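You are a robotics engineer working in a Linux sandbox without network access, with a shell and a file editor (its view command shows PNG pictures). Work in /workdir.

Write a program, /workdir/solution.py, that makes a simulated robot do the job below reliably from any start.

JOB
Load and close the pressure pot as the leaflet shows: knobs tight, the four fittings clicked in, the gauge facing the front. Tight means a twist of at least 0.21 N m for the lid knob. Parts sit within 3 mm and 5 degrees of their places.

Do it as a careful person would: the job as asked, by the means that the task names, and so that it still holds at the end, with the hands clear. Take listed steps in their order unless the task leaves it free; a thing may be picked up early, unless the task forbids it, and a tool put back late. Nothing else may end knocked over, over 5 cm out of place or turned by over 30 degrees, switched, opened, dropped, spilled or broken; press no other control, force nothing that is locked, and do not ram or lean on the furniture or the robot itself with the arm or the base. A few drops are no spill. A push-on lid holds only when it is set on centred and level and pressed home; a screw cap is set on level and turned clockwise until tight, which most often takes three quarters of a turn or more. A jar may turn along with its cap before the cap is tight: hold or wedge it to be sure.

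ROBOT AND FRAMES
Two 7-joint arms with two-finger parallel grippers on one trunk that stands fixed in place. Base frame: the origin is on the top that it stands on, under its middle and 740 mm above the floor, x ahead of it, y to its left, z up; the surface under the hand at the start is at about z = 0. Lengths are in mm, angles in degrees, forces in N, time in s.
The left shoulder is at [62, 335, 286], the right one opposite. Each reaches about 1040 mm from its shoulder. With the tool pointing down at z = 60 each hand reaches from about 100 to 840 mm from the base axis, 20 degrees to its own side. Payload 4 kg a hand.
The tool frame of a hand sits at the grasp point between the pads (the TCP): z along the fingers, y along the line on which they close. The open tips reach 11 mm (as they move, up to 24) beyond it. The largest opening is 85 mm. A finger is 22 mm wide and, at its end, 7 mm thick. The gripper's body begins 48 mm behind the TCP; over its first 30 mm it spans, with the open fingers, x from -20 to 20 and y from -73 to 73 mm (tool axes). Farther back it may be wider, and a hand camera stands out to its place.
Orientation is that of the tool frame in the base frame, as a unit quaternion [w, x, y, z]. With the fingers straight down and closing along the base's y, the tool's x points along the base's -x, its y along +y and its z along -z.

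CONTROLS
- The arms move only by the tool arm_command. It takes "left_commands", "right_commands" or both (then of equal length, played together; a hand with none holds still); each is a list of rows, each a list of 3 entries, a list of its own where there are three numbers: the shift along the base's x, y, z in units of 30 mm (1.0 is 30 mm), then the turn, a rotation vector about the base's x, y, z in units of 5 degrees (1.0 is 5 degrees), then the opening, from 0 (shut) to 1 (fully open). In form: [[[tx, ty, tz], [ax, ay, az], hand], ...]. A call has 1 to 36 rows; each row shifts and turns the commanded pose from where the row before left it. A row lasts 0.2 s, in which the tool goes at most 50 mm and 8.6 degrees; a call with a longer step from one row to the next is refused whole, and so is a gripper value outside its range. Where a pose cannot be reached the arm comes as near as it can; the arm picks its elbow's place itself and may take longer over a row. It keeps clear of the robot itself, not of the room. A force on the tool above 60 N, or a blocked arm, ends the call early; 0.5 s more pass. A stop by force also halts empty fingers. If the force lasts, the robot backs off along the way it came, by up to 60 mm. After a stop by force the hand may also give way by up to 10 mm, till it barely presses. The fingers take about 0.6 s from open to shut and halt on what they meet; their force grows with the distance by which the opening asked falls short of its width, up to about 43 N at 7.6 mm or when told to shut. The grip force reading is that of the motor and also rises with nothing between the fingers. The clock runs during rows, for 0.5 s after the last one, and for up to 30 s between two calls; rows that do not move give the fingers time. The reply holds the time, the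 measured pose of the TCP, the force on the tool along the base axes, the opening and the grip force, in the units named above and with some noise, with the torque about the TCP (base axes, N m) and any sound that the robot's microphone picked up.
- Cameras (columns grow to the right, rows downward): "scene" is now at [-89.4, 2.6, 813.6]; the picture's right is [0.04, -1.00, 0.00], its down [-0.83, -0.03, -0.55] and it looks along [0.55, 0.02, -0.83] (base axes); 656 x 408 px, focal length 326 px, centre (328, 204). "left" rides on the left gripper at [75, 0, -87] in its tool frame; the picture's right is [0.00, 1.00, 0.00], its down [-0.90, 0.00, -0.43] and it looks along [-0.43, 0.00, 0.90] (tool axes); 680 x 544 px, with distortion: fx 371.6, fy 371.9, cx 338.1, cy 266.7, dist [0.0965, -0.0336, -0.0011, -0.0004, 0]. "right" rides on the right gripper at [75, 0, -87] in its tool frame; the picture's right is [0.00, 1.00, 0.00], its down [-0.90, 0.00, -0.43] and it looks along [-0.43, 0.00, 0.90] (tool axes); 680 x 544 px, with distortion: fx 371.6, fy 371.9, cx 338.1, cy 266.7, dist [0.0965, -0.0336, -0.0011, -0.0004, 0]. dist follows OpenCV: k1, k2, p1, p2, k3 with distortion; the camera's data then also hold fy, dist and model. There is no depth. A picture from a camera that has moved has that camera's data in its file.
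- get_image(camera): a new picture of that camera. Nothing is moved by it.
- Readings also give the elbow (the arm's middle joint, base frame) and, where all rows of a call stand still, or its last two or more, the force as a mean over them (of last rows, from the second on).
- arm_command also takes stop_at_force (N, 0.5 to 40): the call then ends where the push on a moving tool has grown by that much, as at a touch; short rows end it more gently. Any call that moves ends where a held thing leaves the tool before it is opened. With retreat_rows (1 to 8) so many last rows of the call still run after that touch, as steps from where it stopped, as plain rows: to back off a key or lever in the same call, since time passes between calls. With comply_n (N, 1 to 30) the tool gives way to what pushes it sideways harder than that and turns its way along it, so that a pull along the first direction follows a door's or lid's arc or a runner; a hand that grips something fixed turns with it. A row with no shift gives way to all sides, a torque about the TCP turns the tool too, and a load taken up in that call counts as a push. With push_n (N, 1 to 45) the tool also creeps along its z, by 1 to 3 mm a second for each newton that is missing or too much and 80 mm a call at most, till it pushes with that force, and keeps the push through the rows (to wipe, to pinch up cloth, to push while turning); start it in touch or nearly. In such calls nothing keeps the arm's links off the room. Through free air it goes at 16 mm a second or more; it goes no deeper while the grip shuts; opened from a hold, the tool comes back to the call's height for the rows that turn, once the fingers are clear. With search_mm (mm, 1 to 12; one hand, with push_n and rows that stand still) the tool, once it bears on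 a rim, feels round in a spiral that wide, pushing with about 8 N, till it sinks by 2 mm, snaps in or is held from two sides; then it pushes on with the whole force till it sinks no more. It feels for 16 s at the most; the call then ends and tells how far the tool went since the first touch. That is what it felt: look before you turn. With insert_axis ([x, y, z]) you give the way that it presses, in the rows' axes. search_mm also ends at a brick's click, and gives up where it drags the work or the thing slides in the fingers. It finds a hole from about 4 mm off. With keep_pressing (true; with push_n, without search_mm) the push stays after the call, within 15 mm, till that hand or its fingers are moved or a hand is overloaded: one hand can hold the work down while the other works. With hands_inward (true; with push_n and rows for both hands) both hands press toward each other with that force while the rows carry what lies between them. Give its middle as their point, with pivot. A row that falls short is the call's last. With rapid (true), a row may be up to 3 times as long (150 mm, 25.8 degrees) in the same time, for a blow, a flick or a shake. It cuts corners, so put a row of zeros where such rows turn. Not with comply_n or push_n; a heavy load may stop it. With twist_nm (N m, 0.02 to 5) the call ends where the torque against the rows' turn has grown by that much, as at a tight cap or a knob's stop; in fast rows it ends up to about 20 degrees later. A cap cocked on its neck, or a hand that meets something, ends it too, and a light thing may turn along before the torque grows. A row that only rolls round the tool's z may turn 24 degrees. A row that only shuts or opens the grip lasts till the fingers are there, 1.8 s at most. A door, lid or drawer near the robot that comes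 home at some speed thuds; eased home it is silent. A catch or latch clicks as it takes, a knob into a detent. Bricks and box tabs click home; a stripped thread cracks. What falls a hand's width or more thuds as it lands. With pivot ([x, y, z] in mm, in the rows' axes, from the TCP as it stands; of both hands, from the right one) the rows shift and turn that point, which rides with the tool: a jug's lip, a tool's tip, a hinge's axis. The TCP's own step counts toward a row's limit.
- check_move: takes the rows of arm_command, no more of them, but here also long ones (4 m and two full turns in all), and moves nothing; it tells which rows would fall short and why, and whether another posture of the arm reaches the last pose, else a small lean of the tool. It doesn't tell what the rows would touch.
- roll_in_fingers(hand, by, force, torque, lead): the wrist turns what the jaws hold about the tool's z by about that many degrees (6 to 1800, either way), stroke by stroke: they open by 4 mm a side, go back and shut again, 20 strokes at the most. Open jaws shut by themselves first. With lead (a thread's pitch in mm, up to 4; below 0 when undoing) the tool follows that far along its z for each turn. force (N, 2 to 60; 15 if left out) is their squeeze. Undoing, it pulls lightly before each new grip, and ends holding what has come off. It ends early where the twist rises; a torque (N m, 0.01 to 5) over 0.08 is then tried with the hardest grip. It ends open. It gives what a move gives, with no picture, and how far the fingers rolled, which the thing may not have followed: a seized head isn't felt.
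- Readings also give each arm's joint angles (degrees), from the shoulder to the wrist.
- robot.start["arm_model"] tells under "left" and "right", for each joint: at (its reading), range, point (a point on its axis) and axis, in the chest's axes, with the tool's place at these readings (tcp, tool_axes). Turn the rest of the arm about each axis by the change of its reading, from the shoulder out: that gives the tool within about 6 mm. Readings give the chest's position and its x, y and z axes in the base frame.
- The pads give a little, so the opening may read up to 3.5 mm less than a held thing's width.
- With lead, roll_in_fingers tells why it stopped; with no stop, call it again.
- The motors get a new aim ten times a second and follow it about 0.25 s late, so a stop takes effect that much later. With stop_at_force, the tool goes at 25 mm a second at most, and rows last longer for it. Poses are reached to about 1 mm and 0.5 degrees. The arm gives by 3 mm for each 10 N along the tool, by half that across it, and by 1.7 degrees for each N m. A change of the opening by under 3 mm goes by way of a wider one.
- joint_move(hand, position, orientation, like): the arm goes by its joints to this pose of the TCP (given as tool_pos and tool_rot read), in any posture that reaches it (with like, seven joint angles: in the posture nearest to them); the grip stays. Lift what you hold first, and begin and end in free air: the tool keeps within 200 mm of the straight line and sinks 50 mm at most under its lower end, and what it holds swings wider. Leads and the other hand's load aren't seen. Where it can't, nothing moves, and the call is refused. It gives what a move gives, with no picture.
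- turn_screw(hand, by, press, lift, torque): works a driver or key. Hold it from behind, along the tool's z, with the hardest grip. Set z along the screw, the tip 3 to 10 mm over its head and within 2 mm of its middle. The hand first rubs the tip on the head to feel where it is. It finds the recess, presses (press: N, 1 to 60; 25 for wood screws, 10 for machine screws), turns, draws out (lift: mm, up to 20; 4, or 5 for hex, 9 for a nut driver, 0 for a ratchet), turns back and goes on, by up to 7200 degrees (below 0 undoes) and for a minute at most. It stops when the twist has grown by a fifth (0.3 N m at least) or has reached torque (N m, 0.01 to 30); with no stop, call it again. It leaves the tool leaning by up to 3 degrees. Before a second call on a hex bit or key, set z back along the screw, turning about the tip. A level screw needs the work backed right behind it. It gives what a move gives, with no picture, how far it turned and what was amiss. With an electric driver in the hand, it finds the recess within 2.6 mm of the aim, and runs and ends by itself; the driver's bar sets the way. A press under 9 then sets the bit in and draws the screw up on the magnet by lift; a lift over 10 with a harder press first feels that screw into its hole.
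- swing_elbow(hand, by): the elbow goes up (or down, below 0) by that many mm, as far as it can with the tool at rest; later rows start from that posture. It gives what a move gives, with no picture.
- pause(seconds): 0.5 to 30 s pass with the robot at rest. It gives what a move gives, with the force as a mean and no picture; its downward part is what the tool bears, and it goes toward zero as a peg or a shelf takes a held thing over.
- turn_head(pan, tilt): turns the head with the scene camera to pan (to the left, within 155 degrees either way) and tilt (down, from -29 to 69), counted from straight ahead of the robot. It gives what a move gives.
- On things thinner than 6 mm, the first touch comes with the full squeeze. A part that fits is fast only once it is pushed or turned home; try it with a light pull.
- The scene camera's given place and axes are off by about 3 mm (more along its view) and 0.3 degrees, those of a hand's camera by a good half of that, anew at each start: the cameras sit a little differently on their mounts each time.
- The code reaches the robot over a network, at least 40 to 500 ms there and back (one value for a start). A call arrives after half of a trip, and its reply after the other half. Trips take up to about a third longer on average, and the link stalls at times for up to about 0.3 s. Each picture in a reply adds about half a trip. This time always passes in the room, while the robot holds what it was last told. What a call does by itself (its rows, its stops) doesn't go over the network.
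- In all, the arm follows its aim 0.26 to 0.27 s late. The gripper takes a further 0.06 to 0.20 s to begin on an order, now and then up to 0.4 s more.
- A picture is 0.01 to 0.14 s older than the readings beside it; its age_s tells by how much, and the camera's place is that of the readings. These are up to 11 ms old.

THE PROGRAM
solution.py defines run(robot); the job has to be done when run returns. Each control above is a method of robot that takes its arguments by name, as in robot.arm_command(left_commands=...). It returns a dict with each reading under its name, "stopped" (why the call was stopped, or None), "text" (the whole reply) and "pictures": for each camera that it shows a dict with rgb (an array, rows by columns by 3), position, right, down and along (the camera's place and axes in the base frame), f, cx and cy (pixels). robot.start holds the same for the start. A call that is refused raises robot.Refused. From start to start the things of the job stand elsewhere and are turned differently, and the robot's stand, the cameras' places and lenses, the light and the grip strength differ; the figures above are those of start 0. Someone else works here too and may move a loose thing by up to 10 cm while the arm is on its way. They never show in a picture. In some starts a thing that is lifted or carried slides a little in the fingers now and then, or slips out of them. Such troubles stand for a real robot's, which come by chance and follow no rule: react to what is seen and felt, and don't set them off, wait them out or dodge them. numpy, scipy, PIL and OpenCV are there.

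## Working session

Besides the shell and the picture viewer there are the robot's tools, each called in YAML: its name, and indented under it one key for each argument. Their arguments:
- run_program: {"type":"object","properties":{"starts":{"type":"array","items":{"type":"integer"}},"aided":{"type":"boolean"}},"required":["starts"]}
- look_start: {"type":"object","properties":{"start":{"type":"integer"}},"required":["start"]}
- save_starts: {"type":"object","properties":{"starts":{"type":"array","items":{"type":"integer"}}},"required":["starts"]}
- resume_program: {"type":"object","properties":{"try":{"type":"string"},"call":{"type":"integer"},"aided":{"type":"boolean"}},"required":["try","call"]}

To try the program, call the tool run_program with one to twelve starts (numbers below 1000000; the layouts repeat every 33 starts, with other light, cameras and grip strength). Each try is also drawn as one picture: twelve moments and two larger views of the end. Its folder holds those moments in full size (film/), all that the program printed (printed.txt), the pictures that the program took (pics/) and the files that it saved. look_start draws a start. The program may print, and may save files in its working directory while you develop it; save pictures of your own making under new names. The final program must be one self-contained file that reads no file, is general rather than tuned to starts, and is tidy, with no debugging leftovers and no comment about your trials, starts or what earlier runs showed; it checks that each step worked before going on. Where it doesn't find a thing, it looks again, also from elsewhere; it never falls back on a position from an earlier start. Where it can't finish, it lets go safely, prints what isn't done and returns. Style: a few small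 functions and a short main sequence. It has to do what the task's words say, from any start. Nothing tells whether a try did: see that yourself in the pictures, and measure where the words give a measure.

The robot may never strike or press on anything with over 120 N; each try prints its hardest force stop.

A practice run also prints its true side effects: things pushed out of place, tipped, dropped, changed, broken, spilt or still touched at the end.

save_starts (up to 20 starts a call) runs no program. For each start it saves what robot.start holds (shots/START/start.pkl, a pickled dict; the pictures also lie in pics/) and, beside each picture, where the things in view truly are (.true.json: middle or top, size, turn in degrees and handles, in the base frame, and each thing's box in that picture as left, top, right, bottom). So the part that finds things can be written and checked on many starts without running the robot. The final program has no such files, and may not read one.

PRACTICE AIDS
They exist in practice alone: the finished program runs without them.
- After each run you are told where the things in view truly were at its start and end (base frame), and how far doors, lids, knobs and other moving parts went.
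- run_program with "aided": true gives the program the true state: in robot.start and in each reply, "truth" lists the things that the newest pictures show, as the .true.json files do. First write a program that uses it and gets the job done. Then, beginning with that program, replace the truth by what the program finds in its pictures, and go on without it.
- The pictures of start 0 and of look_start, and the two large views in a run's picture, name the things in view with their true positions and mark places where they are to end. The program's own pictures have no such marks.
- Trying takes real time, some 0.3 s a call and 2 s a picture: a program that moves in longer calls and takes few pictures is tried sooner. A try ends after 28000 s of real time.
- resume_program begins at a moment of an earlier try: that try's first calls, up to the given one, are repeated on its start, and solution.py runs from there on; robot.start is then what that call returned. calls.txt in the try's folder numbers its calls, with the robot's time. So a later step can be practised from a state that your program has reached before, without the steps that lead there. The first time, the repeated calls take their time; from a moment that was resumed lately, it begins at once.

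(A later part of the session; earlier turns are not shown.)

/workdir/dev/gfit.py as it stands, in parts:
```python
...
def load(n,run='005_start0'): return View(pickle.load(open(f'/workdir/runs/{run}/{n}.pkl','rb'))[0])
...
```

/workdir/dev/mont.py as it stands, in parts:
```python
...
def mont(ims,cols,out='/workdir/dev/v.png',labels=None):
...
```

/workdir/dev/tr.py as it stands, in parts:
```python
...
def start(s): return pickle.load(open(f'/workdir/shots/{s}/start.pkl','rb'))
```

```bash
cd /workdir; cat dev/gfit.py; cat dev/lib1.py; cat dev/lib2.py; cat dev/lib3.py; cat dev/tr.py dev/mont.py
```

```text
"""dev: fit geometry parameters + camera mount to pictures"""
import numpy as np, cv2, pickle
from scipy.spatial.transform import Rotation as Rot
from scipy.ndimage import map_coordinates
from scipy.optimize import least_squares
from mont import mont
def rz(d): return Rot.from_euler('z',d,degrees=True).as_matrix()
def lathe(colour,profile,at=(0,0),n=48):
    a=np.arange(n)*2*np.pi/n
    return colour,np.vstack([np.c_[at[0]+r*np.cos(a),at[1]+r*np.sin(a),np.full(n,z)] for z,r in profile])
def prism(colour,poly,z0,z1): return colour,np.array([(x,y,z) for z in (z0,z1) for x,y in poly],float)
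class View:
    def __init__(s,pic):
        s.K=np.array([[pic['f'],0,pic['cx']],[0,pic.get('fy',pic['f']),pic['cy']],[0,0,1]])
        h,w=pic['rgb'].shape[:2]
        m=cv2.initUndistortRectifyMap(s.K,np.array(pic.get('dist',np.zeros(5))),None,s.K,(w,h),cv2.CV_32FC1)
        s.rgb=cv2.remap(pic['rgb'],*m,cv2.INTER_CUBIC); s.im=s.rgb.astype(np.float32)
        s.R0=Rot.from_matrix(np.array([pic['right'],pic['down'],pic['along']])).as_matrix(); s.c0=np.array(pic['position'],float); s.fix(np.zeros(6))
    def fix(s,e):
        s.R=Rot.from_rotvec(e[3:6],degrees=True).as_matrix()@s.R0; s.c=s.c0+e[:3]@s.R0; s.fs=1+(e[6] if len(e)>6 else 0)/100
    def project(s,P):
        c=(P-s.c)@s.R.T; c=c[:,:2]/c[:,2:]*s.fs
        return c*np.diag(s.K)[:2]+s.K[:2,2]
def outline(solids,view,step=4,skip=()):
    h,w=view.rgb.shape[:2]; label=np.zeros((h,w),np.uint8); out=[]; off=0
    for k,(col,P) in enumerate(solids,1):
        uv=view.project(P); I=cv2.convexHull(uv.astype(np.float32),returnPoints=False)[:,0]; J=np.roll(I,-1)
        cv2.fillConvexPoly(label,np.round(uv[I]*16).astype(np.int32),k,cv2.LINE_8,4)
        d=uv[J]-uv[I]; ln=np.hypot(*d.T)+1e-9; cum=np.r_[0,np.cumsum(ln)]; s=np.arange(0,cum[-1],step); e=np.searchsorted(cum,s,'right')-1
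        lam=(s-cum[e])/ln[e]; n=np.c_[d[e,1],-d[e,0]]/ln[e,None]
        out.append(np.c_[I[e]+off,J[e]+off,lam,n,uv[I[e]]+d[e]*lam[:,None],np.full(len(e),k)]); off+=len(P)
    E=np.vstack(out); E=E[(E[:,5]>12)&(E[:,5]<w-12)&(E[:,6]>12)&(E[:,6]<h-12)]
    at=lambda o:label[tuple(np.round(E[:,5:7]+o*E[:,3:5]).astype(int).T[::-1])]
    cols=np.array(['']+[c for c,_ in solids]); k=E[:,7].astype(int)
    return E[(at(-1.2)==k)&(at(2)<k)&(cols[at(2)]!=cols[k])&~np.isin(cols[k],skip)]
def measure(view,uv,n,L):
    s=np.arange(-L-1,L+1.01,.5); pts=uv[:,None]+s[None,:,None]*n[:,None]; t=n[:,::-1]*[1,-1]
    pr=sum(cv2.remap(view.im,(pts[...,0]+o*t[:,:1]).astype(np.float32),(pts[...,1]+o*t[:,1:]).astype(np.float32),cv2.INTER_CUBIC) for o in (-1,0,1))/3
    g=np.linalg.norm(pr[:,2:]-pr[:,:-2],axis=2); s=s[1:-1]
    peak=(g[:,1:-1]>=g[:,2:])&(g[:,1:-1]>=g[:,:-2])
    i=np.argmax(peak*np.sqrt(g[:,1:-1])*np.exp(-(s[1:-1]/L)**2),1)+1; r=np.arange(len(g))
    a,b,c=g[r,i-1],g[r,i],g[r,i+1]
    return s[i]+.5*np.clip(.5*(a-c)/(a-2*b+c-1e-6),-.5,.5),b*peak[r,i-1]
def gfit(build,par,free,views,mount=None,free_mount=(),Ls=(8,5,3,2,2),skip=(),per_view=False):
    """build(par)->solids in world, painter order"""
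    par=dict(par); mount=np.zeros(7) if mount is None else np.array(mount,float); free_mount=list(free_mount)
    B=(lambda p,i:build(p,i)) if per_view else (lambda p,i:build(p))
    for L in Ls:
        obs=[]
        for i,v in enumerate(views):
            v.fix(mount); S=B(par,i); E=outline(S,v,skip=skip); P=np.vstack([p for _,p in S]); I,J=E[:,0].astype(int),E[:,1].astype(int)
            uv=v.project(P[I]+(P[J]-P[I])*E[:,2:3]); o,g=measure(v,uv,E[:,3:5],L); k=g>10
            obs.append((I[k],J[k],E[k,2:3],E[k,3:5],(uv+o[:,None]*E[:,3:5])[k]))
        x0=np.r_[[par[k] for k in free],mount[free_mount]]
        def res(x):
            p=dict(par); p.update(zip(free,x)); m=mount.copy(); m[free_mount]=x[len(free):]; r=[]
            for i,(v,(I,J,lam,n,t)) in enumerate(zip(views,obs)):
                P=np.vstack([q for _,q in B(p,i)])
                v.fix(m); r.append(((v.project(P[I]+(P[J]-P[I])*lam)-t)*n).sum(1))
            return np.concatenate(r+[(x-x0)*.05])
        o=least_squares(res,x0,loss='cauchy',f_scale=L/5); par.update(zip(free,o.x)); mount[free_mount]=o.x[len(free):]
    print({k:round(float(par[k]),2) for k in free},'mount',mount.round(2),'med res',np.median(abs(o.fun)).round(2),len(o.fun))
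    for v in views: v.fix(mount)
    return par,mount
def draw(solids,v,size=500,pad=14):
    E=outline(solids,v,2); lo=E[:,5:7].min(0)-pad; hi=E[:,5:7].max(0)+pad; z=size/max(hi-lo)
    im=cv2.warpAffine(v.rgb,np.array([[z,0,-lo[0]*z],[0,z,-lo[1]*z]]),(size,size),flags=cv2.INTER_CUBIC)
    for u in (E[:,5:7]-lo)*z: cv2.circle(im,tuple(np.round(u*8).astype(int)),6,(255,0,255),-1,cv2.LINE_AA,3)
    return im
def load(n,run='005_start0'): return View(pickle.load(open(f'/workdir/runs/{run}/{n}.pkl','rb'))[0])
def place(S,R,t): return [(c,P@R.T+t) for c,P in S]
import numpy as np, cv2, time, pickle
from scipy.spatial.transform import Rotation as Rot
def quat2R(q): return Rot.from_quat([q[1],q[2],q[3],q[0]]).as_matrix()
def R2quat(R):
    q=Rot.from_matrix(R).as_quat(); return [float(q[3]),float(q[0]),float(q[1]),float(q[2])]
def rot(axis,deg): return Rot.from_euler(axis,deg,degrees=True).as_matrix()
DOWN=np.diag([-1.,1,-1]); CAM=np.array([75,0,-87.])
def down(yaw=0,lean=0): return rot('z',yaw)@rot('y',lean)@DOWN
def tip(w): return np.sqrt(57.15**2-(w/2-6)**2)-33
class Arm:
    def __init__(s,robot,side):
        s.r=robot; s.side=side; s.read(robot.start); s.g=min(1,s.width/85) if s.rep[side+'_grip_force']<10 else 0; s.sg=1 if side=='left' else -1
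        s.S=np.array([60,330*s.sg,286.])
    def read(s,rep):
        s.rep=rep; s.p=np.array(rep[s.side+'_tool_pos']); s.R=quat2R(rep[s.side+'_tool_rot']); s.width=rep[s.side+'_grip_width']
        s.f=np.array(rep[s.side+'_wrist_force']); s.t=np.array(rep[s.side+'_torque']); s.q=rep[s.side+'_joint angles']
        return rep
    def say(s,tag):
        skip=('left_','right_','chest','head','time','truth','left joints','right joints')
        print(f'{tag}: t={s.rep["time"]} p={s.p} f={s.f} tq={s.t} w={s.width} gf={s.rep[s.side+"_grip_force"]}',[l for l in s.rep['text'].split('\n') if not l.startswith(skip)])
    def posture(s,p,R):
        W=p-309.5*R[:,2]-s.S; d=np.linalg.norm(W); az=np.degrees(np.arctan2(W[1],W[0]))
        j4=np.degrees(np.arccos(np.clip((d*d-421**2-314**2)/(2*421*314),-1,1)))
        j2=np.degrees(np.arctan2(np.hypot(W[0],W[1]),W[2])-np.arctan2(314*np.sin(np.radians(j4)),421+314*np.cos(np.radians(j4))))
        a,b,c=Rot.from_matrix((rot('z',az)@rot('y',j2+j4)).T@R@rot('z',180)).as_euler('ZYZ',degrees=True)
        if abs(a)>90: a,b,c=a-np.sign(a)*180,-b,c-np.sign(c)*180
        return [float(x) for x in (-s.sg*az,j2,0,j4,s.sg*a,b,s.sg*c)]
    def cmd(s,rows,**k):
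        return s.read(s.r.arm_command(**{s.side+'_commands':rows},**k))
    def go(s,p=None,R=None,g=None,step=30,turn=8,hold=0,**k):
        p=s.p if p is None else np.array(p,float); R=s.R if R is None else R
        if g is not None: s.g=g
        d=p-s.p; w=Rot.from_matrix(R@s.R.T).as_rotvec(degrees=True)
        n=int(max(1,np.ceil(np.linalg.norm(d)/step),np.ceil(np.linalg.norm(w)/turn)))
        rows=[[(d/n/30).tolist(),(w/n/5).tolist(),s.g]]*n+[[[0,0,0],[0,0,0],s.g]]*hold
        for i in range(0,len(rows),36):
            rep=s.cmd(rows[i:i+36],**k)
            if rep['stopped']: s.say('STOP'); break
        return rep
    def grip(s,g,n=1):
        s.g=g; return s.cmd([[[0,0,0],[0,0,0],g]]*n)
    def fly(s,p,R):
        p=np.array(p,float); q=s.posture(p,R)
        s.read(s.r.joint_move(hand=s.side,position=p.tolist(),orientation=R2quat(R),like=q))
        if np.abs(np.array(s.q)-q).max()>15 or np.linalg.norm(s.p-p)>2: print('fly',np.round(q),s.q,p,s.p)
    def pic(s): return s.r.get_image(camera=s.side)['pictures'][s.side]
    def snap(s,name,other=None):
        pic=s.pic(); pickle.dump((pic,s.p,s.R,s.width,other and (other.p,other.R,other.width)),open(name+'.pkl','wb'))
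def view_pose(target,dist,yaw,off,roll=0):
    d=rot('z',yaw)@np.array([np.sin(np.radians(off)),0,-np.cos(np.radians(off))])
    R=down(yaw,-(off-13)); R=Rot.from_rotvec(d*np.radians(roll)).as_matrix()@R
    return np.array(target,float)-d*dist-R@CAM,R
import numpy as np, cv2, time, pickle
from scipy.spatial.transform import Rotation as Rot
def quat2R(q): return Rot.from_quat([q[1],q[2],q[3],q[0]]).as_matrix()
def R2quat(R):
    q=Rot.from_matrix(R).as_quat(); return [float(q[3]),float(q[0]),float(q[1]),float(q[2])]
def rot(axis,deg): return Rot.from_euler(axis,deg,degrees=True).as_matrix()
DOWN=np.diag([-1.,1,-1]); CAM=np.array([75,0,-87.])
def down(yaw=0,lean=0): return rot('z',yaw)@rot('y',lean)@DOWN
def tip(w): return np.sqrt(57.15**2-(w/2-6)**2)-33
class Arm:
    def __init__(s,robot,side):
        s.r=robot; s.side=side; s.read(robot.start); s.g=min(1,s.width/85) if s.rep[side+'_grip_force']<10 else 0; s.sg=1 if side=='left' else -1
        s.S=np.array([60,330*s.sg,286.])
    def read(s,rep):
        s.rep=rep; s.p=np.array(rep[s.side+'_tool_pos']); s.R=quat2R(rep[s.side+'_tool_rot']); s.width=rep[s.side+'_grip_width']
        s.f=np.array(rep[s.side+'_wrist_force']); s.t=np.array(rep[s.side+'_torque']); s.q=rep[s.side+'_joint angles']
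        return rep
    def say(s,tag):
        skip=('stops so','left_','right_','chest','head','time','truth','left joints','right joints')
        print(f'{tag}: t={s.rep["time"]} p={s.p} f={s.f} tq={s.t} w={s.width} gf={s.rep[s.side+"_grip_force"]}',[l[:110] for l in s.rep['text'].split('\n') if not l.startswith(skip)])
    def posture(s,p,R):
        W=p-309.5*R[:,2]-s.S; d=np.linalg.norm(W); az=np.degrees(np.arctan2(W[1],W[0]))
        j4=np.degrees(np.arccos(np.clip((d*d-421**2-314**2)/(2*421*314),-1,1)))
        j2=np.degrees(np.arctan2(np.hypot(W[0],W[1]),W[2])-np.arctan2(314*np.sin(np.radians(j4)),421+314*np.cos(np.radians(j4))))
        a,b,c=Rot.from_matrix((rot('z',az)@rot('y',j2+j4)).T@R@rot('z',180)).as_euler('ZYZ',degrees=True)
        if abs(a)>90: a,b,c=a-np.sign(a)*180,-b,c-np.sign(c)*180
        return [float(x) for x in (-s.sg*az,j2,0,j4,s.sg*a,b,s.sg*c)]
    def cmd(s,rows,**k):
        return s.read(s.r.arm_command(**{s.side+'_commands':rows},**k))
    def go(s,p=None,R=None,g=None,step=30,turn=8,hold=0,**k):
        p=s.p if p is None else np.array(p,float); R=s.R if R is None else R
        if g is not None: s.g=g
        d=p-s.p; w=Rot.from_matrix(R@s.R.T).as_rotvec(degrees=True)
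        n=int(max(1,np.ceil(np.linalg.norm(d)/step),np.ceil(np.linalg.norm(w)/turn)))
        rows=[[(d/n/30).tolist(),(w/n/5).tolist(),s.g]]*n+[[[0,0,0],[0,0,0],s.g]]*hold
        for i in range(0,len(rows),36):
            rep=s.cmd(rows[i:i+36],**k)
            if rep['stopped']: break
        return rep
    def grip(s,g,n=1):
        s.g=g; return s.cmd([[[0,0,0],[0,0,0],g]]*n)
    def fly(s,p,R):
        p=np.array(p,float); q=s.posture(p,R)
        s.read(s.r.joint_move(hand=s.side,position=p.tolist(),orientation=R2quat(R),like=q))
        if np.abs(np.array(s.q)-q).max()>15 or np.linalg.norm(s.p-p)>2: print('fly',np.round(q),s.q,p,s.p)
    def pic(s): return s.r.get_image(camera=s.side)['pictures'][s.side]
    def snap(s,name,other=None):
        pic=s.pic(); pickle.dump((pic,s.p,s.R,s.width,other and (other.p,other.R,other.width)),open(name+'.pkl','wb'))
def view_pose(target,dist,yaw,off,roll=0):
    d=rot('z',yaw)@np.array([np.sin(np.radians(off)),0,-np.cos(np.radians(off))])
    R=down(yaw,-(off-13)); R=Rot.from_rotvec(d*np.radians(roll)).as_matrix()@R
    return np.array(target,float)-d*dist-R@CAM,R
POT={'left':np.array([419.8,-29.1,0]),'right':np.array([419.7,-30.6,0])}
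def tr(H,name):
    t=H.r.get_image(camera=H.side)['truth']; t=t['things'] if isinstance(t,dict) else t
    print('   truth',[(x['centre'],x['yaw'],x['tilt']) for x in t if name in x['name']])
def exact(H,p,R,**k):
    H.go(p,R,**k); H.go(p,R,hold=1)
def pick(H,name,xy,ztip,w,yaw,lift=300):
    p=np.array([xy[0],xy[1],ztip+tip(w)]); R=down(yaw)
    H.fly([p[0],p[1],lift],R); H.go(p+[0,0,40],R,g=min(1,(w+20)/85)); exact(H,p,R,step=10)
    H.grip(0); H.say(name+' grip'); z=H.p[2]
    H.go(p+[0,0,20],R,step=5); H.go([p[0],p[1],lift],R); return z
def over(H,off,z,yaw,lift=300):
    p=POT[H.side]+[off[0],off[1],z]; H.fly([p[0],p[1],lift],down(yaw)); exact(H,p,down(yaw)); H.say('over')
def lower(H,d,f=6):
    H.go(H.p-[0,0,d],step=3,stop_at_force=f); H.say('lowered')
def leave(H,w,name,lift=300):
    H.grip((w+14)/85); H.say('open'); H.go(H.p+[0,0,40],step=10); H.go([H.p[0],H.p[1],lift]); tr(H,name)
def still(H,n,**k): H.cmd([[[0,0,0],[0,0,0],H.g]]*n,**k)
import numpy as np, cv2, time, pickle
from scipy.spatial.transform import Rotation as Rot
def quat2R(q): return Rot.from_quat([q[1],q[2],q[3],q[0]]).as_matrix()
def R2quat(R):
    q=Rot.from_matrix(R).as_quat(); return [float(q[3]),float(q[0]),float(q[1]),float(q[2])]
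def rot(axis,deg): return Rot.from_euler(axis,deg,degrees=True).as_matrix()
DOWN=np.diag([-1.,1,-1]); CAM=np.array([75,0,-87.])
def down(yaw=0,lean=0): return rot('z',yaw)@rot('y',lean)@DOWN
def tip(w): return np.sqrt(57.15**2-(w/2-6)**2)-33
class Arm:
    def __init__(s,robot,side):
        s.r=robot; s.side=side; s.read(robot.start); s.g=min(1,s.width/85) if s.rep[side+'_grip_force']<10 else 0; s.sg=1 if side=='left' else -1
        s.S=np.array([60,330*s.sg,286.])
    def read(s,rep):
        s.rep=rep; s.p=np.array(rep[s.side+'_tool_pos']); s.R=quat2R(rep[s.side+'_tool_rot']); s.width=rep[s.side+'_grip_width']
        s.f=np.array(rep[s.side+'_wrist_force']); s.t=np.array(rep[s.side+'_torque']); s.q=rep[s.side+'_joint angles']
        return rep
    def say(s,tag):
        skip=('stops so','left_','right_','chest','head','time','truth','left joints','right joints')
        print(f'{tag}: t={s.rep["time"]} p={s.p} f={s.f} tq={s.t} w={s.width} gf={s.rep[s.side+"_grip_force"]}',[l[:110] for l in s.rep['text'].split('\n') if not l.startswith(skip)])
    def posture(s,p,R):
        W=p-309.5*R[:,2]-s.S; d=np.linalg.norm(W); az=np.degrees(np.arctan2(W[1],W[0]))
        j4=np.degrees(np.arccos(np.clip((d*d-421**2-314**2)/(2*421*314),-1,1)))
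        j2=np.degrees(np.arctan2(np.hypot(W[0],W[1]),W[2])-np.arctan2(314*np.sin(np.radians(j4)),421+314*np.cos(np.radians(j4))))
        a,b,c=Rot.from_matrix((rot('z',az)@rot('y',j2+j4)).T@R@rot('z',180)).as_euler('ZYZ',degrees=True)
        if abs(a)>90: a,b,c=a-np.sign(a)*180,-b,c-np.sign(c)*180
        return [float(x) for x in (-s.sg*az,j2,0,j4,s.sg*a,b,s.sg*c)]
    def cmd(s,rows,**k):
        return s.read(s.r.arm_command(**{s.side+'_commands':rows},**k))
    def go(s,p=None,R=None,g=None,step=30,turn=8,hold=0,**k):
        p=s.p if p is None else np.array(p,float); R=s.R if R is None else R
        if g is not None: s.g=g
        d=p-s.p; w=Rot.from_matrix(R@s.R.T).as_rotvec(degrees=True)
        n=int(max(1,np.ceil(np.linalg.norm(d)/step),np.ceil(np.linalg.norm(w)/turn)))
        rows=[[(d/n/30).tolist(),(w/n/5).tolist(),s.g]]*n+[[[0,0,0],[0,0,0],s.g]]*hold
        for i in range(0,len(rows),36):
            rep=s.cmd(rows[i:i+36],**k)
            if rep['stopped']: break
        return rep
    def grip(s,g,n=1):
        s.g=g; return s.cmd([[[0,0,0],[0,0,0],g]]*n)
    def fly(s,p,R):
        p=np.array(p,float); q=s.posture(p,R)
        s.read(s.r.joint_move(hand=s.side,position=p.tolist(),orientation=R2quat(R),like=q))
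        if np.abs(np.array(s.q)-q).max()>15 or np.linalg.norm(s.p-p)>2: print('fly',np.round(q),s.q,p,s.p)
    def pic(s): return s.r.get_image(camera=s.side)['pictures'][s.side]
    def snap(s,name,other=None):
        pic=s.pic(); pickle.dump((pic,s.p,s.R,s.width,other and (other.p,other.R,other.width)),open(name+'.pkl','wb'))
def view_pose(target,dist,yaw,off,roll=0):
    d=rot('z',yaw)@np.array([np.sin(np.radians(off)),0,-np.cos(np.radians(off))])
    R=down(yaw,-(off-13)); R=Rot.from_rotvec(d*np.radians(roll)).as_matrix()@R
    return np.array(target,float)-d*dist-R@CAM,R
POT={'left':np.array([419.8,-29.1,0]),'right':np.array([419.7,-30.6,0])}
def tr(H,name):
    t=H.r.get_image(camera=H.side)['truth']; t=t['things'] if isinstance(t,dict) else t
    print('   truth',[(x['centre'],x['yaw'],x['tilt']) for x in t if name in x['name']])
def exact(H,p,R,**k):
    H.go(p,R,**k); H.go(p,R,hold=1)
def pick(H,name,xy,ztip,w,yaw,lift=300):
    p=np.array([xy[0],xy[1],ztip+tip(w)]); R=down(yaw)
    H.fly([p[0],p[1],lift],R); H.go(p+[0,0,40],R,g=min(1,(w+20)/85)); exact(H,p,R,step=10)
    H.grip(0); H.say(name+' grip'); z=H.p[2]
    H.go(p+[0,0,20],R,step=5); H.go([p[0],p[1],lift],R); return z
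def over(H,off,z,yaw,lift=300):
    p=POT[H.side]+[off[0],off[1],z]; H.fly([p[0],p[1],lift],down(yaw)); exact(H,p,down(yaw)); H.say('over')
def lower(H,d,f=6):
    H.go(H.p-[0,0,d],step=3,stop_at_force=f); H.say('lowered')
def leave(H,w,name,lift=300):
    H.grip((w+14)/85); H.say('open'); H.go(H.p+[0,0,40],step=10); H.go([H.p[0],H.p[1],lift]); tr(H,name)
def still(H,n,**k): H.cmd([[[0,0,0],[0,0,0],H.g]]*n,**k)
Z=[0,0,0]
def leanpick(H,c,yaw,lean,w,depth):
    R=down(yaw,lean); p=np.array(c)-R[:,2]*(tip(w)-depth); pre=p-R[:,2]*50
    H.fly([pre[0]-40,pre[1],300],R); H.go([pre[0]-40,pre[1],pre[2]+60],R,g=(w+16)/85); H.go(pre,R); exact(H,p,R,step=10); H.grip(0); H.say('grip')
    rel=H.R.T@(np.array(c)-H.p); H.go(pre,R,step=10); H.go([pre[0]-40,pre[1],300],R); return rel
def stud(a): return POT['right']+78*np.array([np.cos(np.radians(a)),np.sin(np.radians(a)),0])
def rundown(A,a,flat):
    p=stud(a)+[0,0,178]; R=down(flat); A.fly(p+[0,0,100],R); A.go(p,R,g=.55); A.go(p,R); A.grip(0); A.say('regrip')
    for i in range(9):
        rep=A.cmd([[[0,0,-1.25/18/30],[0,0,-4],0]]*12,twist_nm=0.1)
        if rep['stopped']: break
        A.cmd([[Z,Z,.55]]+[[Z,[0,0,4],.55]]*12+[[Z,Z,.55],[Z,Z,0]])
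    A.say(f'stroke {i}'); tr(A,'lid ')
    for k in range(8):
        A.cmd([[Z,[0,0,-.5],0]]*4+[[Z,Z,0]]*6); print('  +10',A.t[2], A.q[6])
        if A.t[2]>.4: break
    A.grip(.55); A.go(A.p+[0,0,100]); tr(A,'lid')
import json,pickle,numpy as np
def truth(s):
    out={}
    for c in ['scene','left','right']:
        d=json.load(open(f'/workdir/shots/{s}/pics/000_{c}.true.json'))
        for t in d['things']:
            out[(t['name'],tuple(t['centre']))]=t
    return list(out.values())
def start(s): return pickle.load(open(f'/workdir/shots/{s}/start.pkl','rb'))
import sys,pickle,cv2,numpy as np
def mont(ims,cols,out='/workdir/dev/v.png',labels=None):
    h=max(i.shape[0] for i in ims); w=max(i.shape[1] for i in ims)
    rows=(len(ims)+cols-1)//cols
    M=np.zeros((rows*h,cols*w,3),np.uint8)
    for k,i in enumerate(ims):
        i=np.ascontiguousarray(i).copy()
        if labels: cv2.putText(i,str(labels[k]),(3,16),0,0.55,(255,0,255),2)
        M[k//cols*h:k//cols*h+i.shape[0],k%cols*w:k%cols*w+i.shape[1]]=i
    cv2.imwrite(out,M[...,::-1])
```

View /workdir/start0/pics/000_scene.png

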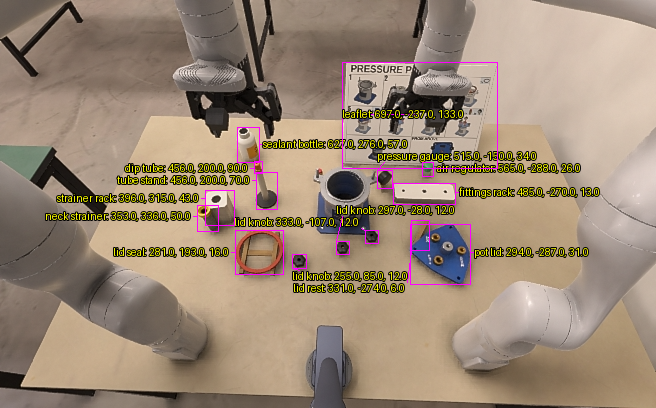

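```bash
cd /workdir; cat solution.py | tail -30; cat dev/fitparts.py dev/fitpot.py; cat shots/0/pics/000_scene.true.json | head -c 3000; ls shots/0 shots/0/pics; python3 -c "import numpy, scipy, cv2, sys; print(numpy.__version__, scipy.__version__, cv2.__version__, sys.version)"
```

```text
    A.say(f'stroke {i}'); tr(A,'lid ')
    for k in range(8):
        A.cmd([[Z,[0,0,-.5],0]]*4+[[Z,Z,0]]*6); print('  +10',A.t[2], A.q[6])
        if A.t[2]>.4: break
    A.grip(.55); A.go(A.p+[0,0,100]); tr(A,'lid')
def spin(A,a,flat,total,curve):
    p=stud(a)+[0,0,174.5]; R=down(flat); A.fly(p+[0,0,100],R); A.go(p,R,g=.55); A.go(p,R); A.grip(0); A.say('regrip')
    while total>0:
        n=min(12,total//20); total-=240
        rep=A.cmd([[[0,0,-1.25/18/30],[0,0,-4],0]]*n,twist_nm=0.25); A.say('stroke')
        A.cmd([[Z,Z,.55]]+[[Z,[0,0,4],.55]]*(n//3*3)+[[Z,Z,.55],[Z,Z,0]])
    tr(A,'lid ')
    out=[]
    for k in range(curve):
        A.cmd([[Z,[0,0,-.75],0]]*4+[[Z,Z,0]]*4); out.append(float(A.t[2]))
        if A.t[2]>.4: break
    print(a,out); A.grip(.55); A.go(A.p+[0,0,100]); tr(A,'lid')
def fit(H,name,c,ztip,w,yaw,off,ztop,yaw2,drop=12,base=0,lift=330):
    z=pick(H,name,c,ztip,w,yaw,lift); over(H,off,z-base+ztop+5,yaw2,lift); H.snap(name+'_over'); lower(H,drop+8,5); tr(H,name)
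    lower(H,8,12); lower(H,8,25); tr(H,name)
    H.go(H.p+[0,0,4],step=1,stop_at_force=6); H.say('pull'); leave(H,w,name)
def run(robot):
    L=Arm(robot,'left'); A=Arm(robot,'right')
    spin(A,70,-146+90+60,660,12); spin(A,-70,-158+90+60,420,12); spin(A,180,-11+90-120,0,8); spin(A,70,-60,0,0)
    A.fly([400,-350,380],down(-90))
    fit(L,'tube',(455.5,200.5),149,16,90,(0,0),173,90,128,12,380)
    L.fly([330,400,400],down(90))
    fit(A,'regulator',(564.6,-288.3),33,26,0,(-23,32.8),157,-55)
    fit(A,'valve',(535.6,43.6),24,20,-150,(-23,-32.8),157,-125)
    fit(A,'gauge',(514.6,-150.3),38,22,129-180,(40,0),157,-90)
from gfit import *
mR=[2.03,.5,-2.11,-.03,-.23,.17,0]; mL=[0.48,-0.47,1.14,0.19,0.1,-0.32,0]
ims=[]
def arc(c,r,n=24): return [(c[0]+r*np.cos(a),c[1]+r*np.sin(a)) for a in np.arange(n)*2*np.pi/n]
def lid(p):
    st=[(p['rs']*np.cos(np.radians(a)),p['rs']*np.sin(np.radians(a))) for a in (180,70,-70)]
    S=[prism('blue',arc((0,0),p['R'],48)+sum([arc(s,p['re']) for s in st],[]),0,p['t'])]
    S+=[lathe('hole',[(p['t'],p['rh'])],s) for s in st]
    for n in 'asg':
        at=(p[n+'x'],p[n+'y']); S+=[lathe('brass',[(p['t'],p[n+'r']),(p['zs'],p[n+'r'])],at)]
    S+=[lathe('grey',[(p['t'],p['rb']),(p['zb'],p['rb'])])]
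    return place(S,rz(p['yaw']),[p['x'],p['y'],12])
par=dict(x=293.5,y=-300,yaw=-92,rs=78,R=66,re=12,t=8,rh=5,ax=-23,ay=33,ar=11,sx=-23,sy=-33,sr=11,gx=40,gy=0,gr=10,zs=20,rb=13,zb=38)
V=[load(f'lid{i}') for i in range(4)]
par,_=gfit(lid,par,['x','y','yaw'],V,mR); par,_=gfit(lid,par,list(par),V,mR); ims+=[draw(lid(par),V[0]),draw(lid(par),V[2])]
def seal(p):
    return place([lathe('red',[(0,p['R']),(7,p['R'])]),lathe('h',[(7,p['r'])])],np.eye(3),[p['x'],p['y'],12])
V=[load('seal0')]; par,_=gfit(seal,dict(x=281,y=193,R=63,r=53),list('xyRr'),V,mL)
def valve(p):
    return place([lathe('brass',[(0,p['rs']-1.5),(2,p['rs']),(12,p['rs'])]),lathe('b2',[(12,p['rb']),(p['zb'],p['rb'])]),lathe('red',[(p['zb'],p['rc']),(46.5,p['rc']),(48,p['rc']-1.5)])],np.eye(3),[p['x'],p['y'],0])
V=[load(f'pot{i}') for i in (0,2,3,4)]; par,_=gfit(valve,dict(x=536,y=44,rs=5.5,rb=10,zb=40,rc=8),['x','y','rs','rb','zb','rc'],V,mR,Ls=(4,3,2)); ims+=[draw(valve(par),V[2],pad=6)]
def knob(p):
    a=np.arange(96)*2*np.pi/96; r=p['r']+p['a']*np.cos(6*a); o=np.c_[r*np.cos(a),r*np.sin(a)]
    return place([lathe('brass',[(0,9),(9,9)]),('black',np.vstack([np.c_[o*s,np.full(96,z)] for z,s in ((9,.85),(11,1),(20,1),(23,.85))]))],rz(p['yaw']),[p['x'],p['y'],0])
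V=[load('knob0')]; par,_=gfit(knob,dict(x=297,y=-28,yaw=-56+90,r=17,a=1.5),['x','y','yaw','r'],V,mR); ims+=[draw(knob(par),V[0],pad=6)]
V=[load('valve_held0','008_start0')]; V[0].fix(np.array(mL)); ims+=[draw(valve(dict(x=536,y=44,rs=5.5,rb=10,zb=40,rc=8)),V[0],pad=40)]
def leaf(p):
    return place([('white',np.array([(x,y,z) for y in (-p['w'],p['w']) for x,z in ((0,p['z0']),(p['d'],p['h']))]))],np.eye(3),[p['x'],p['y'],0])
import json
def lp(f):
    d=json.load(open(f+'.json')); d['rgb']=cv2.imread(f+'.png')[...,::-1].copy(); return View(d)
V=[lp('/workdir/runs/004_start0/pics/002_right'),lp('/workdir/runs/004_start0/pics/000_right'),lp('/workdir/runs/004_start0/pics/000_scene'),load('pot1')]
par,_=gfit(leaf,dict(x=601,y=-237,w=210,z0=2,d=125,h=265),['x','d','h','w'],V,mR,Ls=(12,8,5,3)); ims+=[draw(leaf(par),V[2])]
mont(ims,3)
from gfit import *
def pot(p):
    S=[prism('blue',[(sx*a,sy*b) for sx in(-1,1) for sy in (-1,1) for a,b in((p['bw'],p['bw']-8),(p['bw']-8,p['bw']))],0,8), lathe('x',[(8,52),(112,52)])]
    S.append(lathe('grey',[(p['zf']-p['tf'],p['rf']),(p['zf'],p['rf'])]))
    st=[(p['rs']*np.cos(np.radians(a)),p['rs']*np.sin(np.radians(a))) for a in (180,p['a'],-p['a'])]
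    for a in (180,p['a'],-p['a']):
        c,P=prism('grey',[(60,-p['l0']),(60,p['l0']),(p['l1'],p['l2']),(p['l1'],-p['l2'])],p['zg']-12,p['zg']); S.append((c,P@rz(a).T))
    S+=[lathe('lip',[(p['zf'],p['rl']),(p['zl'],p['rl'])]),lathe('dark',[(p['zl'],p['ri'])])]
    S+=[lathe('stud',[(p['zg'],p['r']),(p['zs']-1,p['r']),(p['zs'],p['r']-1)],a) for a in st]
    return place(S,rz(p['yaw']),[p['x'],p['y'],0])
par=dict(x=422,y=-31,yaw=0,bw=75,zf=122,tf=10,rf=68,rs=77,a=70,l0=14,l1=88,l2=7,zg=122,rl=52,zl=125,ri=48,r=4,zs=160)
V=[load(f'pot{i}') for i in range(5)]+[load(f'cal_right{i}','006_start0') for i in range(6)]
if __name__=='__main__':
    par,m=gfit(pot,par,['x','y','zf','rf','zl','ri','zs','bw'],V,None,[0,1],skip=['x','lip'],Ls=(12,8,5))
    par,m=gfit(pot,par,list(par),V,m,range(6),skip=['x'])
    par,m2=gfit(pot,par,list(par),V,m,range(7),skip=['x'],Ls=(2,2))
    for v in V: v.fix(m)
    mont([draw(pot(par),V[i],600) for i in (1,3,7)],3)
{"time_s": 0.0, "things": [{"name": "sealant bottle", "centre": [627.0, 276.0, 57.0], "size": [56.0, 56.0, 113.0], "yaw": 41.0, "tilt": 0, "foot_top_z": [0.0, 113.0], "box": [237, 127, 259, 162]}, {"name": "neck strainer", "centre": [353.0, 336.0, 50.0], "size": [34.0, 32.0, 95.0], "yaw": 161.0, "tilt": 0, "foot_top_z": [3.0, 98.0], "box": [197, 205, 218, 231]}, {"name": "lid seal", "centre": [281.0, 193.0, 16.0], "size": [127.0, 127.0, 7.0], "yaw": -90.0, "tilt": 0, "foot_top_z": [12.0, 19.0], "box": [235, 230, 283, 274]}, {"name": "pot lid", "centre": [294.0, -287.0, 31.0], "size": [173.0, 157.0, 38.0], "yaw": 178.0, "tilt": 0, "foot_top_z": [12.0, 50.0], "box": [410, 224, 470, 284]}, {"name": "lid knob", "centre": [255.0, 85.0, 12.0], "size": [32.0, 37.0, 23.0], "yaw": 12.0, "tilt": 0, "foot_top_z": [0.0, 23.0], "box": [292, 254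, 306, 268]}, {"name": "lid knob", "centre": [333.0, -107.0, 12.0], "size": [32.0, 37.0, 23.0], "yaw": 6.0, "tilt": 0, "foot_top_z": [0.0, 23.0], "box": [365, 230, 378, 243]}, {"name": "lid knob", "centre": [297.0, -28.0, 12.0], "size": [32.0, 37.0, 23.0], "yaw": -56.0, "tilt": 0, "foot_top_z": [0.0, 23.0], "box": [336, 241, 349, 254]}, {"name": "dip tube", "centre": [456.0, 200.0, 90.0], "size": [19.0, 19.0, 156.0], "yaw": -58.0, "tilt": 0, "foot_top_z": [12.0, 168.0], "box": [254, 161, 262, 173]}, {"name": "pressure gauge", "centre": [515.0, -150.0, 34.0], "size": [43.0, 22.0, 67.0], "yaw": 129.0, "tilt": 0, "foot_top_z": [0.0, 68.0], "box": [377, 170, 392, 188]}, {"name": "safety valve", "centre": [536.0, 44.0, 24.0], "size": [20.0, 20.0, 48.0], "yaw": 148.0, "tilt": 0, "foot_top_z": [0.0, 48.0]}, {"name": "air regulator", "centre": [565.0, -288.0, 26.0], "size": [26.0, 26.0, 52.0], "yaw": -20.0, "tilt": 0, "foot_top_z": [0.0, 52.0], "box": [422, 162, 433, 176]}, {"name": "fittings rack", "centre": [485.0, -270.0, 13.0], "size": [176.0, 56.0, 25.0], "yaw": -90.0, "tilt": 0, "foot_top_z": [0.0, 25.0], "box": [393, 183, 455, 204]}, {"name": "lid rest", "centre": [331.0, -274.0, 6.0], "size": [82.0, 100.0, 12.0], "yaw": -120.0, "tilt": 0, "foot_top_z": [0.0, 12.0], "box": [411, 220, 429, 250]}, {"name": "leaflet", "centre": [697.0, -237.0, 133.0], "size": [420.0, 193.0, 265.0], "yaw": -90.0, "tilt": 0, "foot_top_z": [0.0, 265.0], "box": [342, 62, 497, 168]}, {"name": "strainer rack", "centre": [396.0, 315.0, 43.0], "size": [56.0, 56.0, 86.0], "yaw": -78.0, "tilt": 0, "foot_top_z": [0.0, 86.0], "box": [205, 190, 234, 225]}, {"name": "tube stand", "centre": [456.0, 200.0, 70.0], "size": [64.0, 64.0, 140.0], "yaw": -58.0, "tilt": 0, "foot_top_z": [0.0, 140.0], "box": [256,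 172, 277, 209]}]}shots/0:
pics
start.pkl

shots/0/pics:
000_left.json
000_left.png
000_left.true.json
000_right.json
000_right.png
000_right.true.json
000_scene.json
000_scene.png
000_scene.true.json
2.3.5 1.16.1 4.12.0 3.13.15 (main, Aug  5 2026, 12:25:43) [GCC 15.3.0]
```

```bash
cd /workdir/dev; cat > ov.py <<'E'
import sys
from tr import *; from mont import mont
import cv2
L=[int(a) for a in sys.argv[1:]]
mont([start(s)['pictures']['scene']['rgb'] for s in L],3,labels=L)
E
python3 ov.py 3 4 5 7 8 11 14 18 20 21 29 30
```

```text
(no output)
```

View /workdir/dev/v.png

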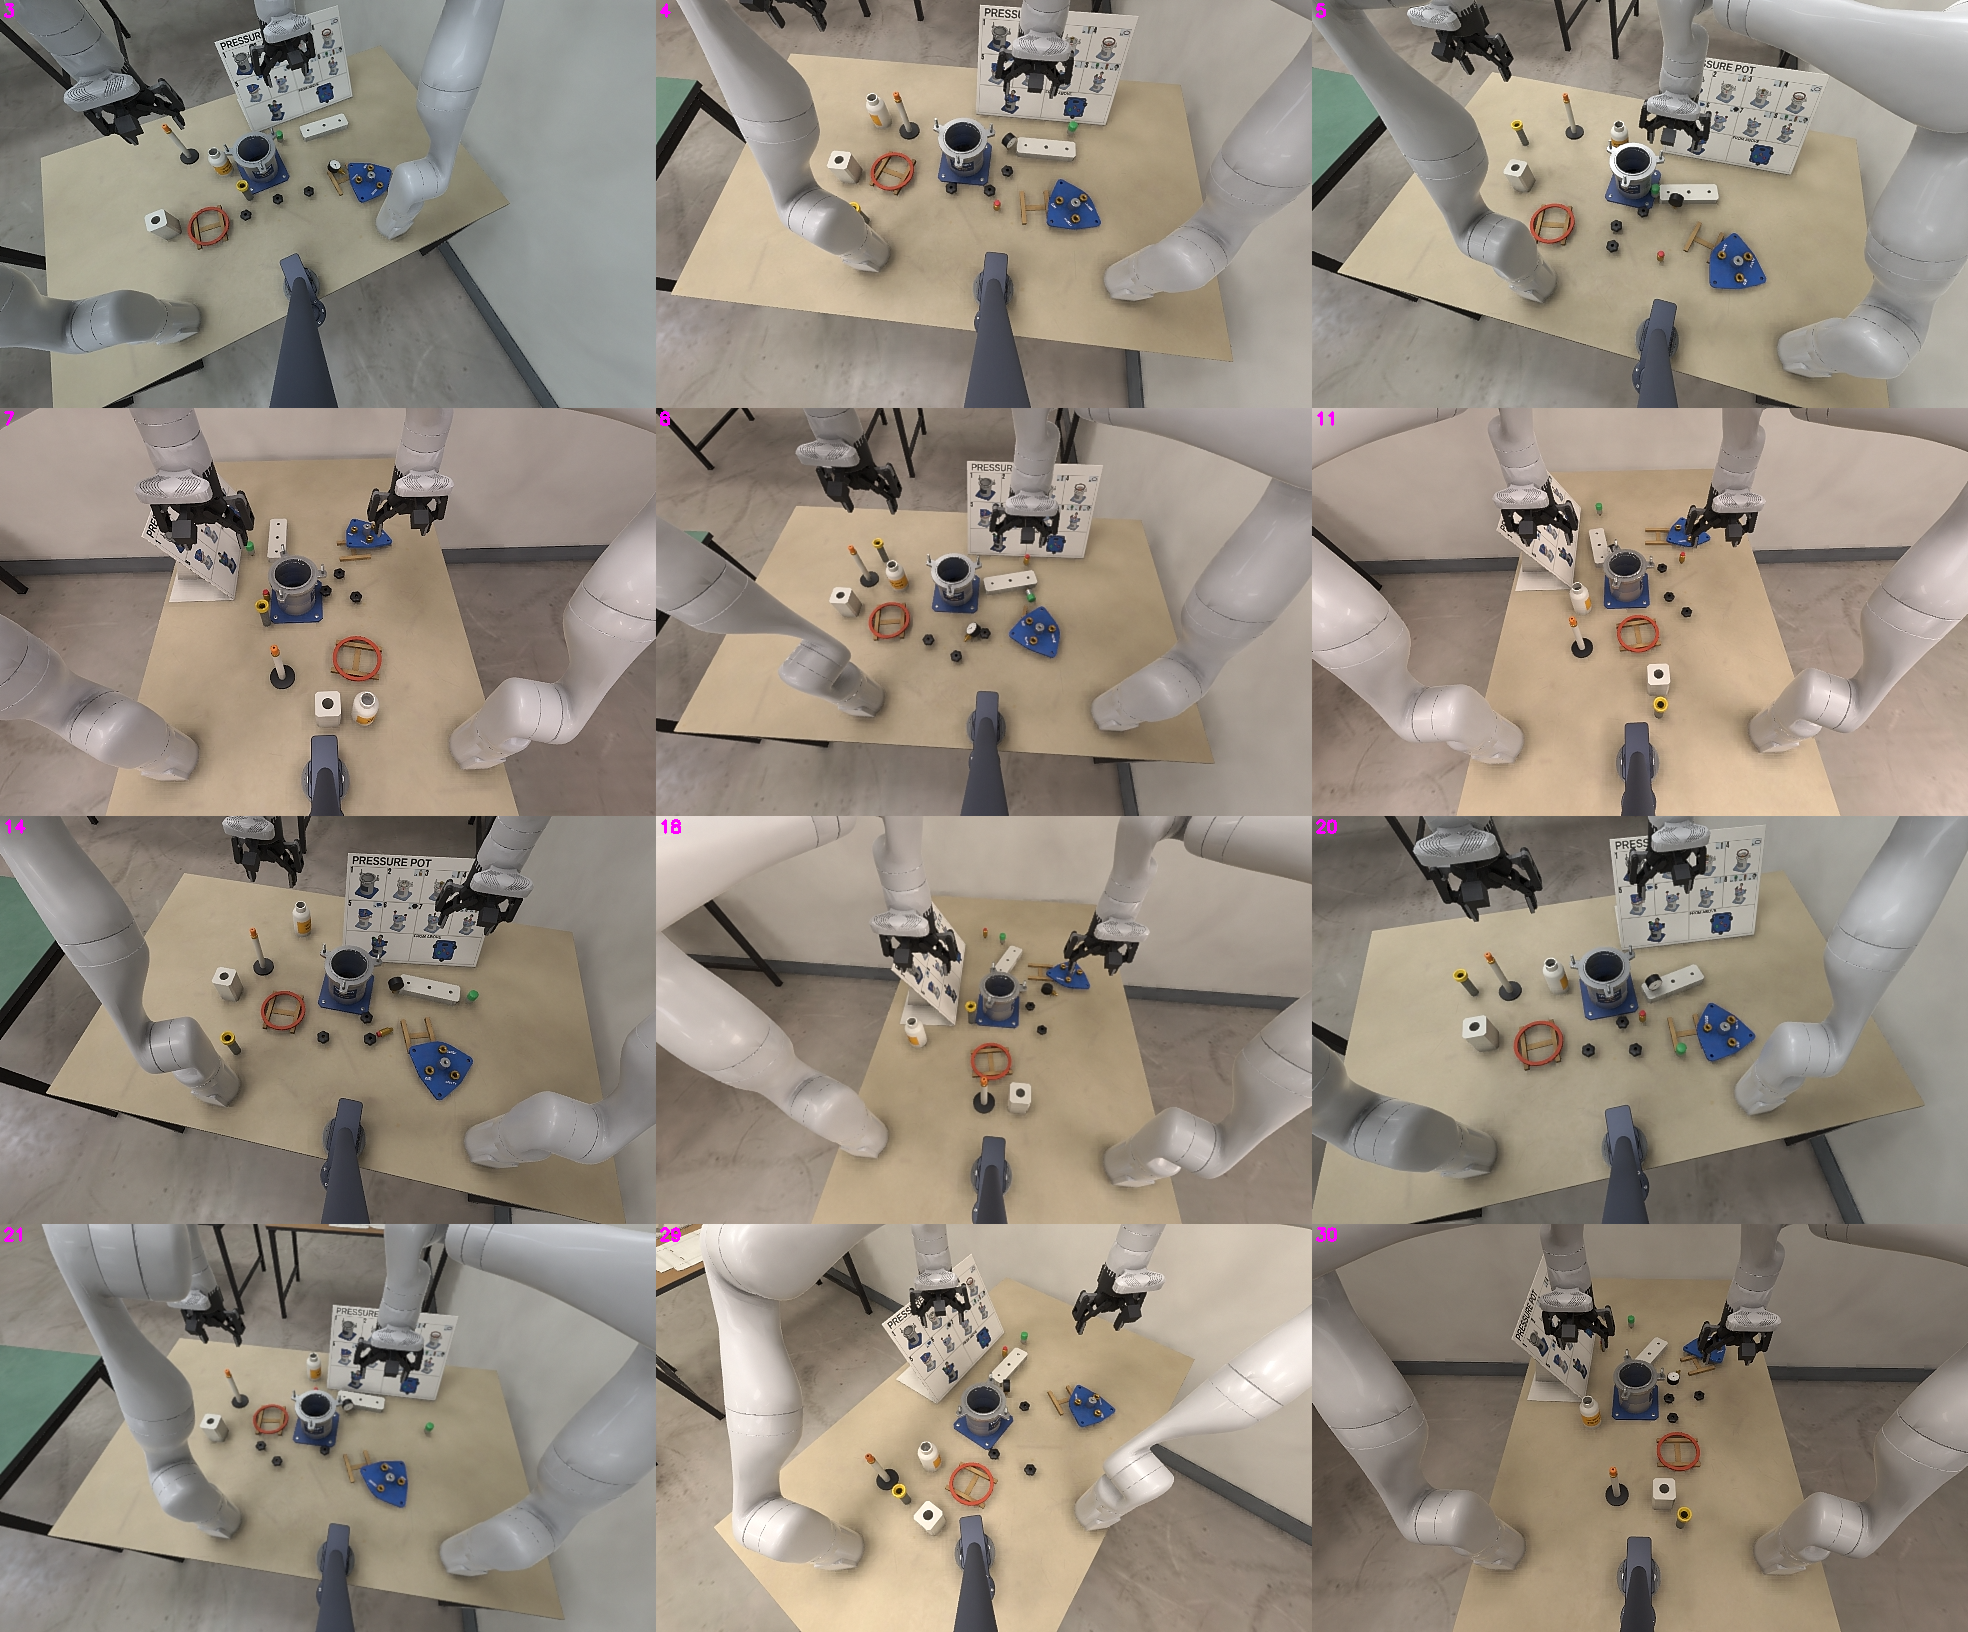

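```bash
cd /workdir/dev; cat > ov2.py <<'E'
import pickle,cv2
from mont import mont
L=[('005','pot1'),('005','gauge0'),('005','gauge1'),('005','lid1'),('008','gauge_held0'),('014','regulator_over'),('014','gauge_over'),('014','tube_over'),('009','lid_over')]
mont([pickle.load(open(f'/workdir/runs/{r}_start0/{n}.pkl','rb'))[0]['rgb'] for r,n in L],3,labels=[n for r,n in L])
E
python3 ov2.py; python3 - <<'E'
import sys; sys.path.insert(0,'/workdir/dev')
from tr import *
for s in (0,3,7,29):
    st=start(s); print(s,{k:st[k] for k in st if k not in('pictures','text','arm_model')})
print(start(0)['arm_model']['left'])
print({k:v for k,v in start(0)['pictures']['left'].items() if k!='rgb'})
print({k:v for k,v in start(0)['pictures']['scene'].items() if k!='rgb'})
E
```

```text
0 {'stopped': None, 'time': 0.0, 'left_tool_pos': [337.7, 165.4, 395.6], 'left_tool_rot': [0.0, 0.0, 1.0, 0.0], 'left_wrist_force': [0.0, -0.3, 0.4], 'left_torque': [0.0, -0.02, 0.04], 'left_grip_width': 85.3, 'left_grip_force': 0.0, 'left_joint angles': [19.9, 1.5, -10.8, 88.8, 0.3, 89.7, 149.3], 'left_elbow': [68.9, 330.1, 707.7], 'right_tool_pos': [426.8, -170.4, 327.8], 'right_tool_rot': [0.0, 0.0, 1.0, 0.0], 'right_wrist_force': [-0.4, -0.3, -0.2], 'right_torque': [0.02, 0.0, 0.01], 'right_grip_width': 85.0, 'right_grip_force': 0.0, 'right_joint angles': [-12.8, 18.8, -49.9, 87.1, 14.5, 80.9, 142.1], 'right_elbow': [187.9, -364.5, 683.6], 'chest position': [-0.2, 0.1, 285.8], 'chest axes': [[1.0, 0.0, 0.0], [0.0, 1.0, 0.0], [0.0, 0.0, 1.0]], 'head pan, tilt': [2.1, 56.4]}
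3 {'stopped': None, 'time': 0.0, 'left_tool_pos': [351.9, 132.9, 375.2], 'left_tool_rot': [0.0, 0.0, 1.0, 0.0], 'left_wrist_force': [-0.4, -0.1, 0.2], 'left_torque': [0.0, 0.02, 0.03], 'left_grip_width': 85.3, 'left_grip_force': 0.2, 'left_joint angles': [10.1, 6.6, -27.1, 87.7, 3.0, 86.4, 142.8], 'left_elbow': [106.7, 327.1, 703.1], 'right_tool_pos': [426.3, -172.3, 336.2], 'right_tool_rot': [0.0, 0.0, 1.0, 0.0], 'right_wrist_force': [1.1, -0.4, 1.1], 'right_torque': [0.01, 0.0, 0.02], 'right_grip_width': 85.2, 'right_grip_force': 0.0, 'right_joint angles': [-10.5, 17.3, -45.7, 86.1, 12.4, 81.8, 144.3], 'right_elbow': [176.0, -360.1, 689.8], 'chest position': [-0.0, -0.2, 285.8], 'chest axes': [[1.0, -0.0002, 0.0], [0.0002, 1.0, 0.0], [0.0, 0.0, 1.0]], 'head pan, tilt': [-25.7, 66.4]}
7 {'stopped': None, 'time': 0.0, 'left_tool_pos': [332.1, 176.6, 398.6], 'left_tool_rot': [0.0, 0.0, 1.0, 0.0], 'left_wrist_force': [-0.4, 0.2, 0.2], 'left_torque': [-0.01, 0.01, -0.03], 'left_grip_width': 85.3, 'left_grip_force': 0.0, 'left_joint angles': [26.6, -0.2, -2.5, 89.9, 0.0, 90.3, 150.9], 'left_elbow': [60.9, 336.1, 707.1], 'right_tool_pos': [426.5, -171.8, 325.5], 'right_tool_rot': [0.0, 0.0, 1.0, 0.0], 'right_wrist_force': [0.5, -0.4, -0.8], 'right_torque': [-0.02, 0.0, 0.01], 'right_grip_width': 85.0, 'right_grip_force': 0.1, 'right_joint angles': [-13.2, 18.7, -50.0, 87.7, 14.5, 80.4, 142.2], 'right_elbow': [179.9, -365.5, 687.6], 'chest position': [0.1, -0.1, 285.9], 'chest axes': [[1.0, 0.0, 0.0], [0.0, 1.0, 0.0], [0.0, 0.0, 1.0]], 'head pan, tilt': [-2.0, 57.1]}
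29 {'stopped': None, 'time': 0.0, 'left_tool_pos': [543.4, 7.7, 290.6], 'left_tool_rot': [0.0, 0.0, 1.0, 0.0], 'left_wrist_force': [-0.2, -0.1, 0.0], 'left_torque': [-0.01, 0.03, 0.02], 'left_grip_width': 85.2, 'left_grip_force': 0.1, 'left_joint angles': [27.2, 40.3, -15.2, 52.2, 9.8, 88.4, 140.9], 'left_elbow': [303.0, 213.3, 608.1], 'right_tool_pos': [409.6, -357.4, 338.7], 'right_tool_rot': [0.001, 0.0, 1.0, 0.0], 'right_wrist_force': [1.3, -0.5, -0.9], 'right_torque': [0.02, 0.01, 0.02], 'right_grip_width': 85.0, 'right_grip_force': 0.0, 'right_joint angles': [110.8, -32.6, 79.6, 96.3, 32.1, 90.2, 147.0], 'right_elbow': [148.0, -533.1, 645.0], 'chest position': [0.1, 0.0, 285.8], 'chest axes': [[1.0, 0.0, 0.0], [0.0, 1.0, 0.0], [0.0, 0.0, 1.0]], 'head pan, tilt': [-8.6, 59.9]}
{'at': [19.95, 1.47, -10.75, 88.82, 0.27, 89.72, 149.3], 'range': [[-175.0, 175.0], [-126.0, 126.0], [-175.0, 175.0], [2.0, 145.0], [-175.0, 175.0], [-117.0, 117.0], [-175.0, 175.0]], 'point': [[60.0, 330.0, -128.3], [61.8, 335.1, 0.0], [69.1, 339.2, 210.3], [70.9, 331.9, 420.7], [246.9, 220.0, 419.7], [337.9, 165.8, 419.2], [337.8, 165.6, 251.8]], 'axis': [[0.0, 0.0, -1.0], [0.3412, 0.94, 0.0], [0.0242, -0.0088, 0.9997], [0.5105, 0.8599, -0.0048], [0.8599, -0.5105, -0.0047], [0.5105, 0.8599, 0.0], [0.0, -0.0001, -1.0]], 'slides': [False, False, False, False, False, False, False], 'tcp': [337.8, 165.6, 109.7], 'tool_axes': [[-1.0, -0.0001, 0.0], [-0.0001, 1.0, -0.0001], [0.0, -0.0001, -1.0]]}
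{'position': array([262.5, 166.3, 482.8]), 'right': array([ 7.e-04,  1.e+00, -1.e-04]), 'down': array([ 9.026e-01, -6.000e-04,  4.304e-01]), 'along': array([ 4.304e-01, -4.000e-04, -9.026e-01]), 'f': 371.6, 'cx': 338.1, 'cy': 266.7, 'fy': 371.9, 'dist': array([ 0.0965, -0.0336, -0.0011, -0.0004,  0.    ]), 'model': 'radial', 'age_s': 0.093}
{'position': array([-89.4,   2.6, 813.6]), 'right': array([ 0.0362, -0.9993,  0.    ]), 'down': array([-0.8327, -0.0301, -0.553 ]), 'along': array([ 0.5526,  0.02  , -0.8332]), 'f': 325.7, 'cx': 328.0, 'cy': 204.0, 'age_s': 0.084}
```

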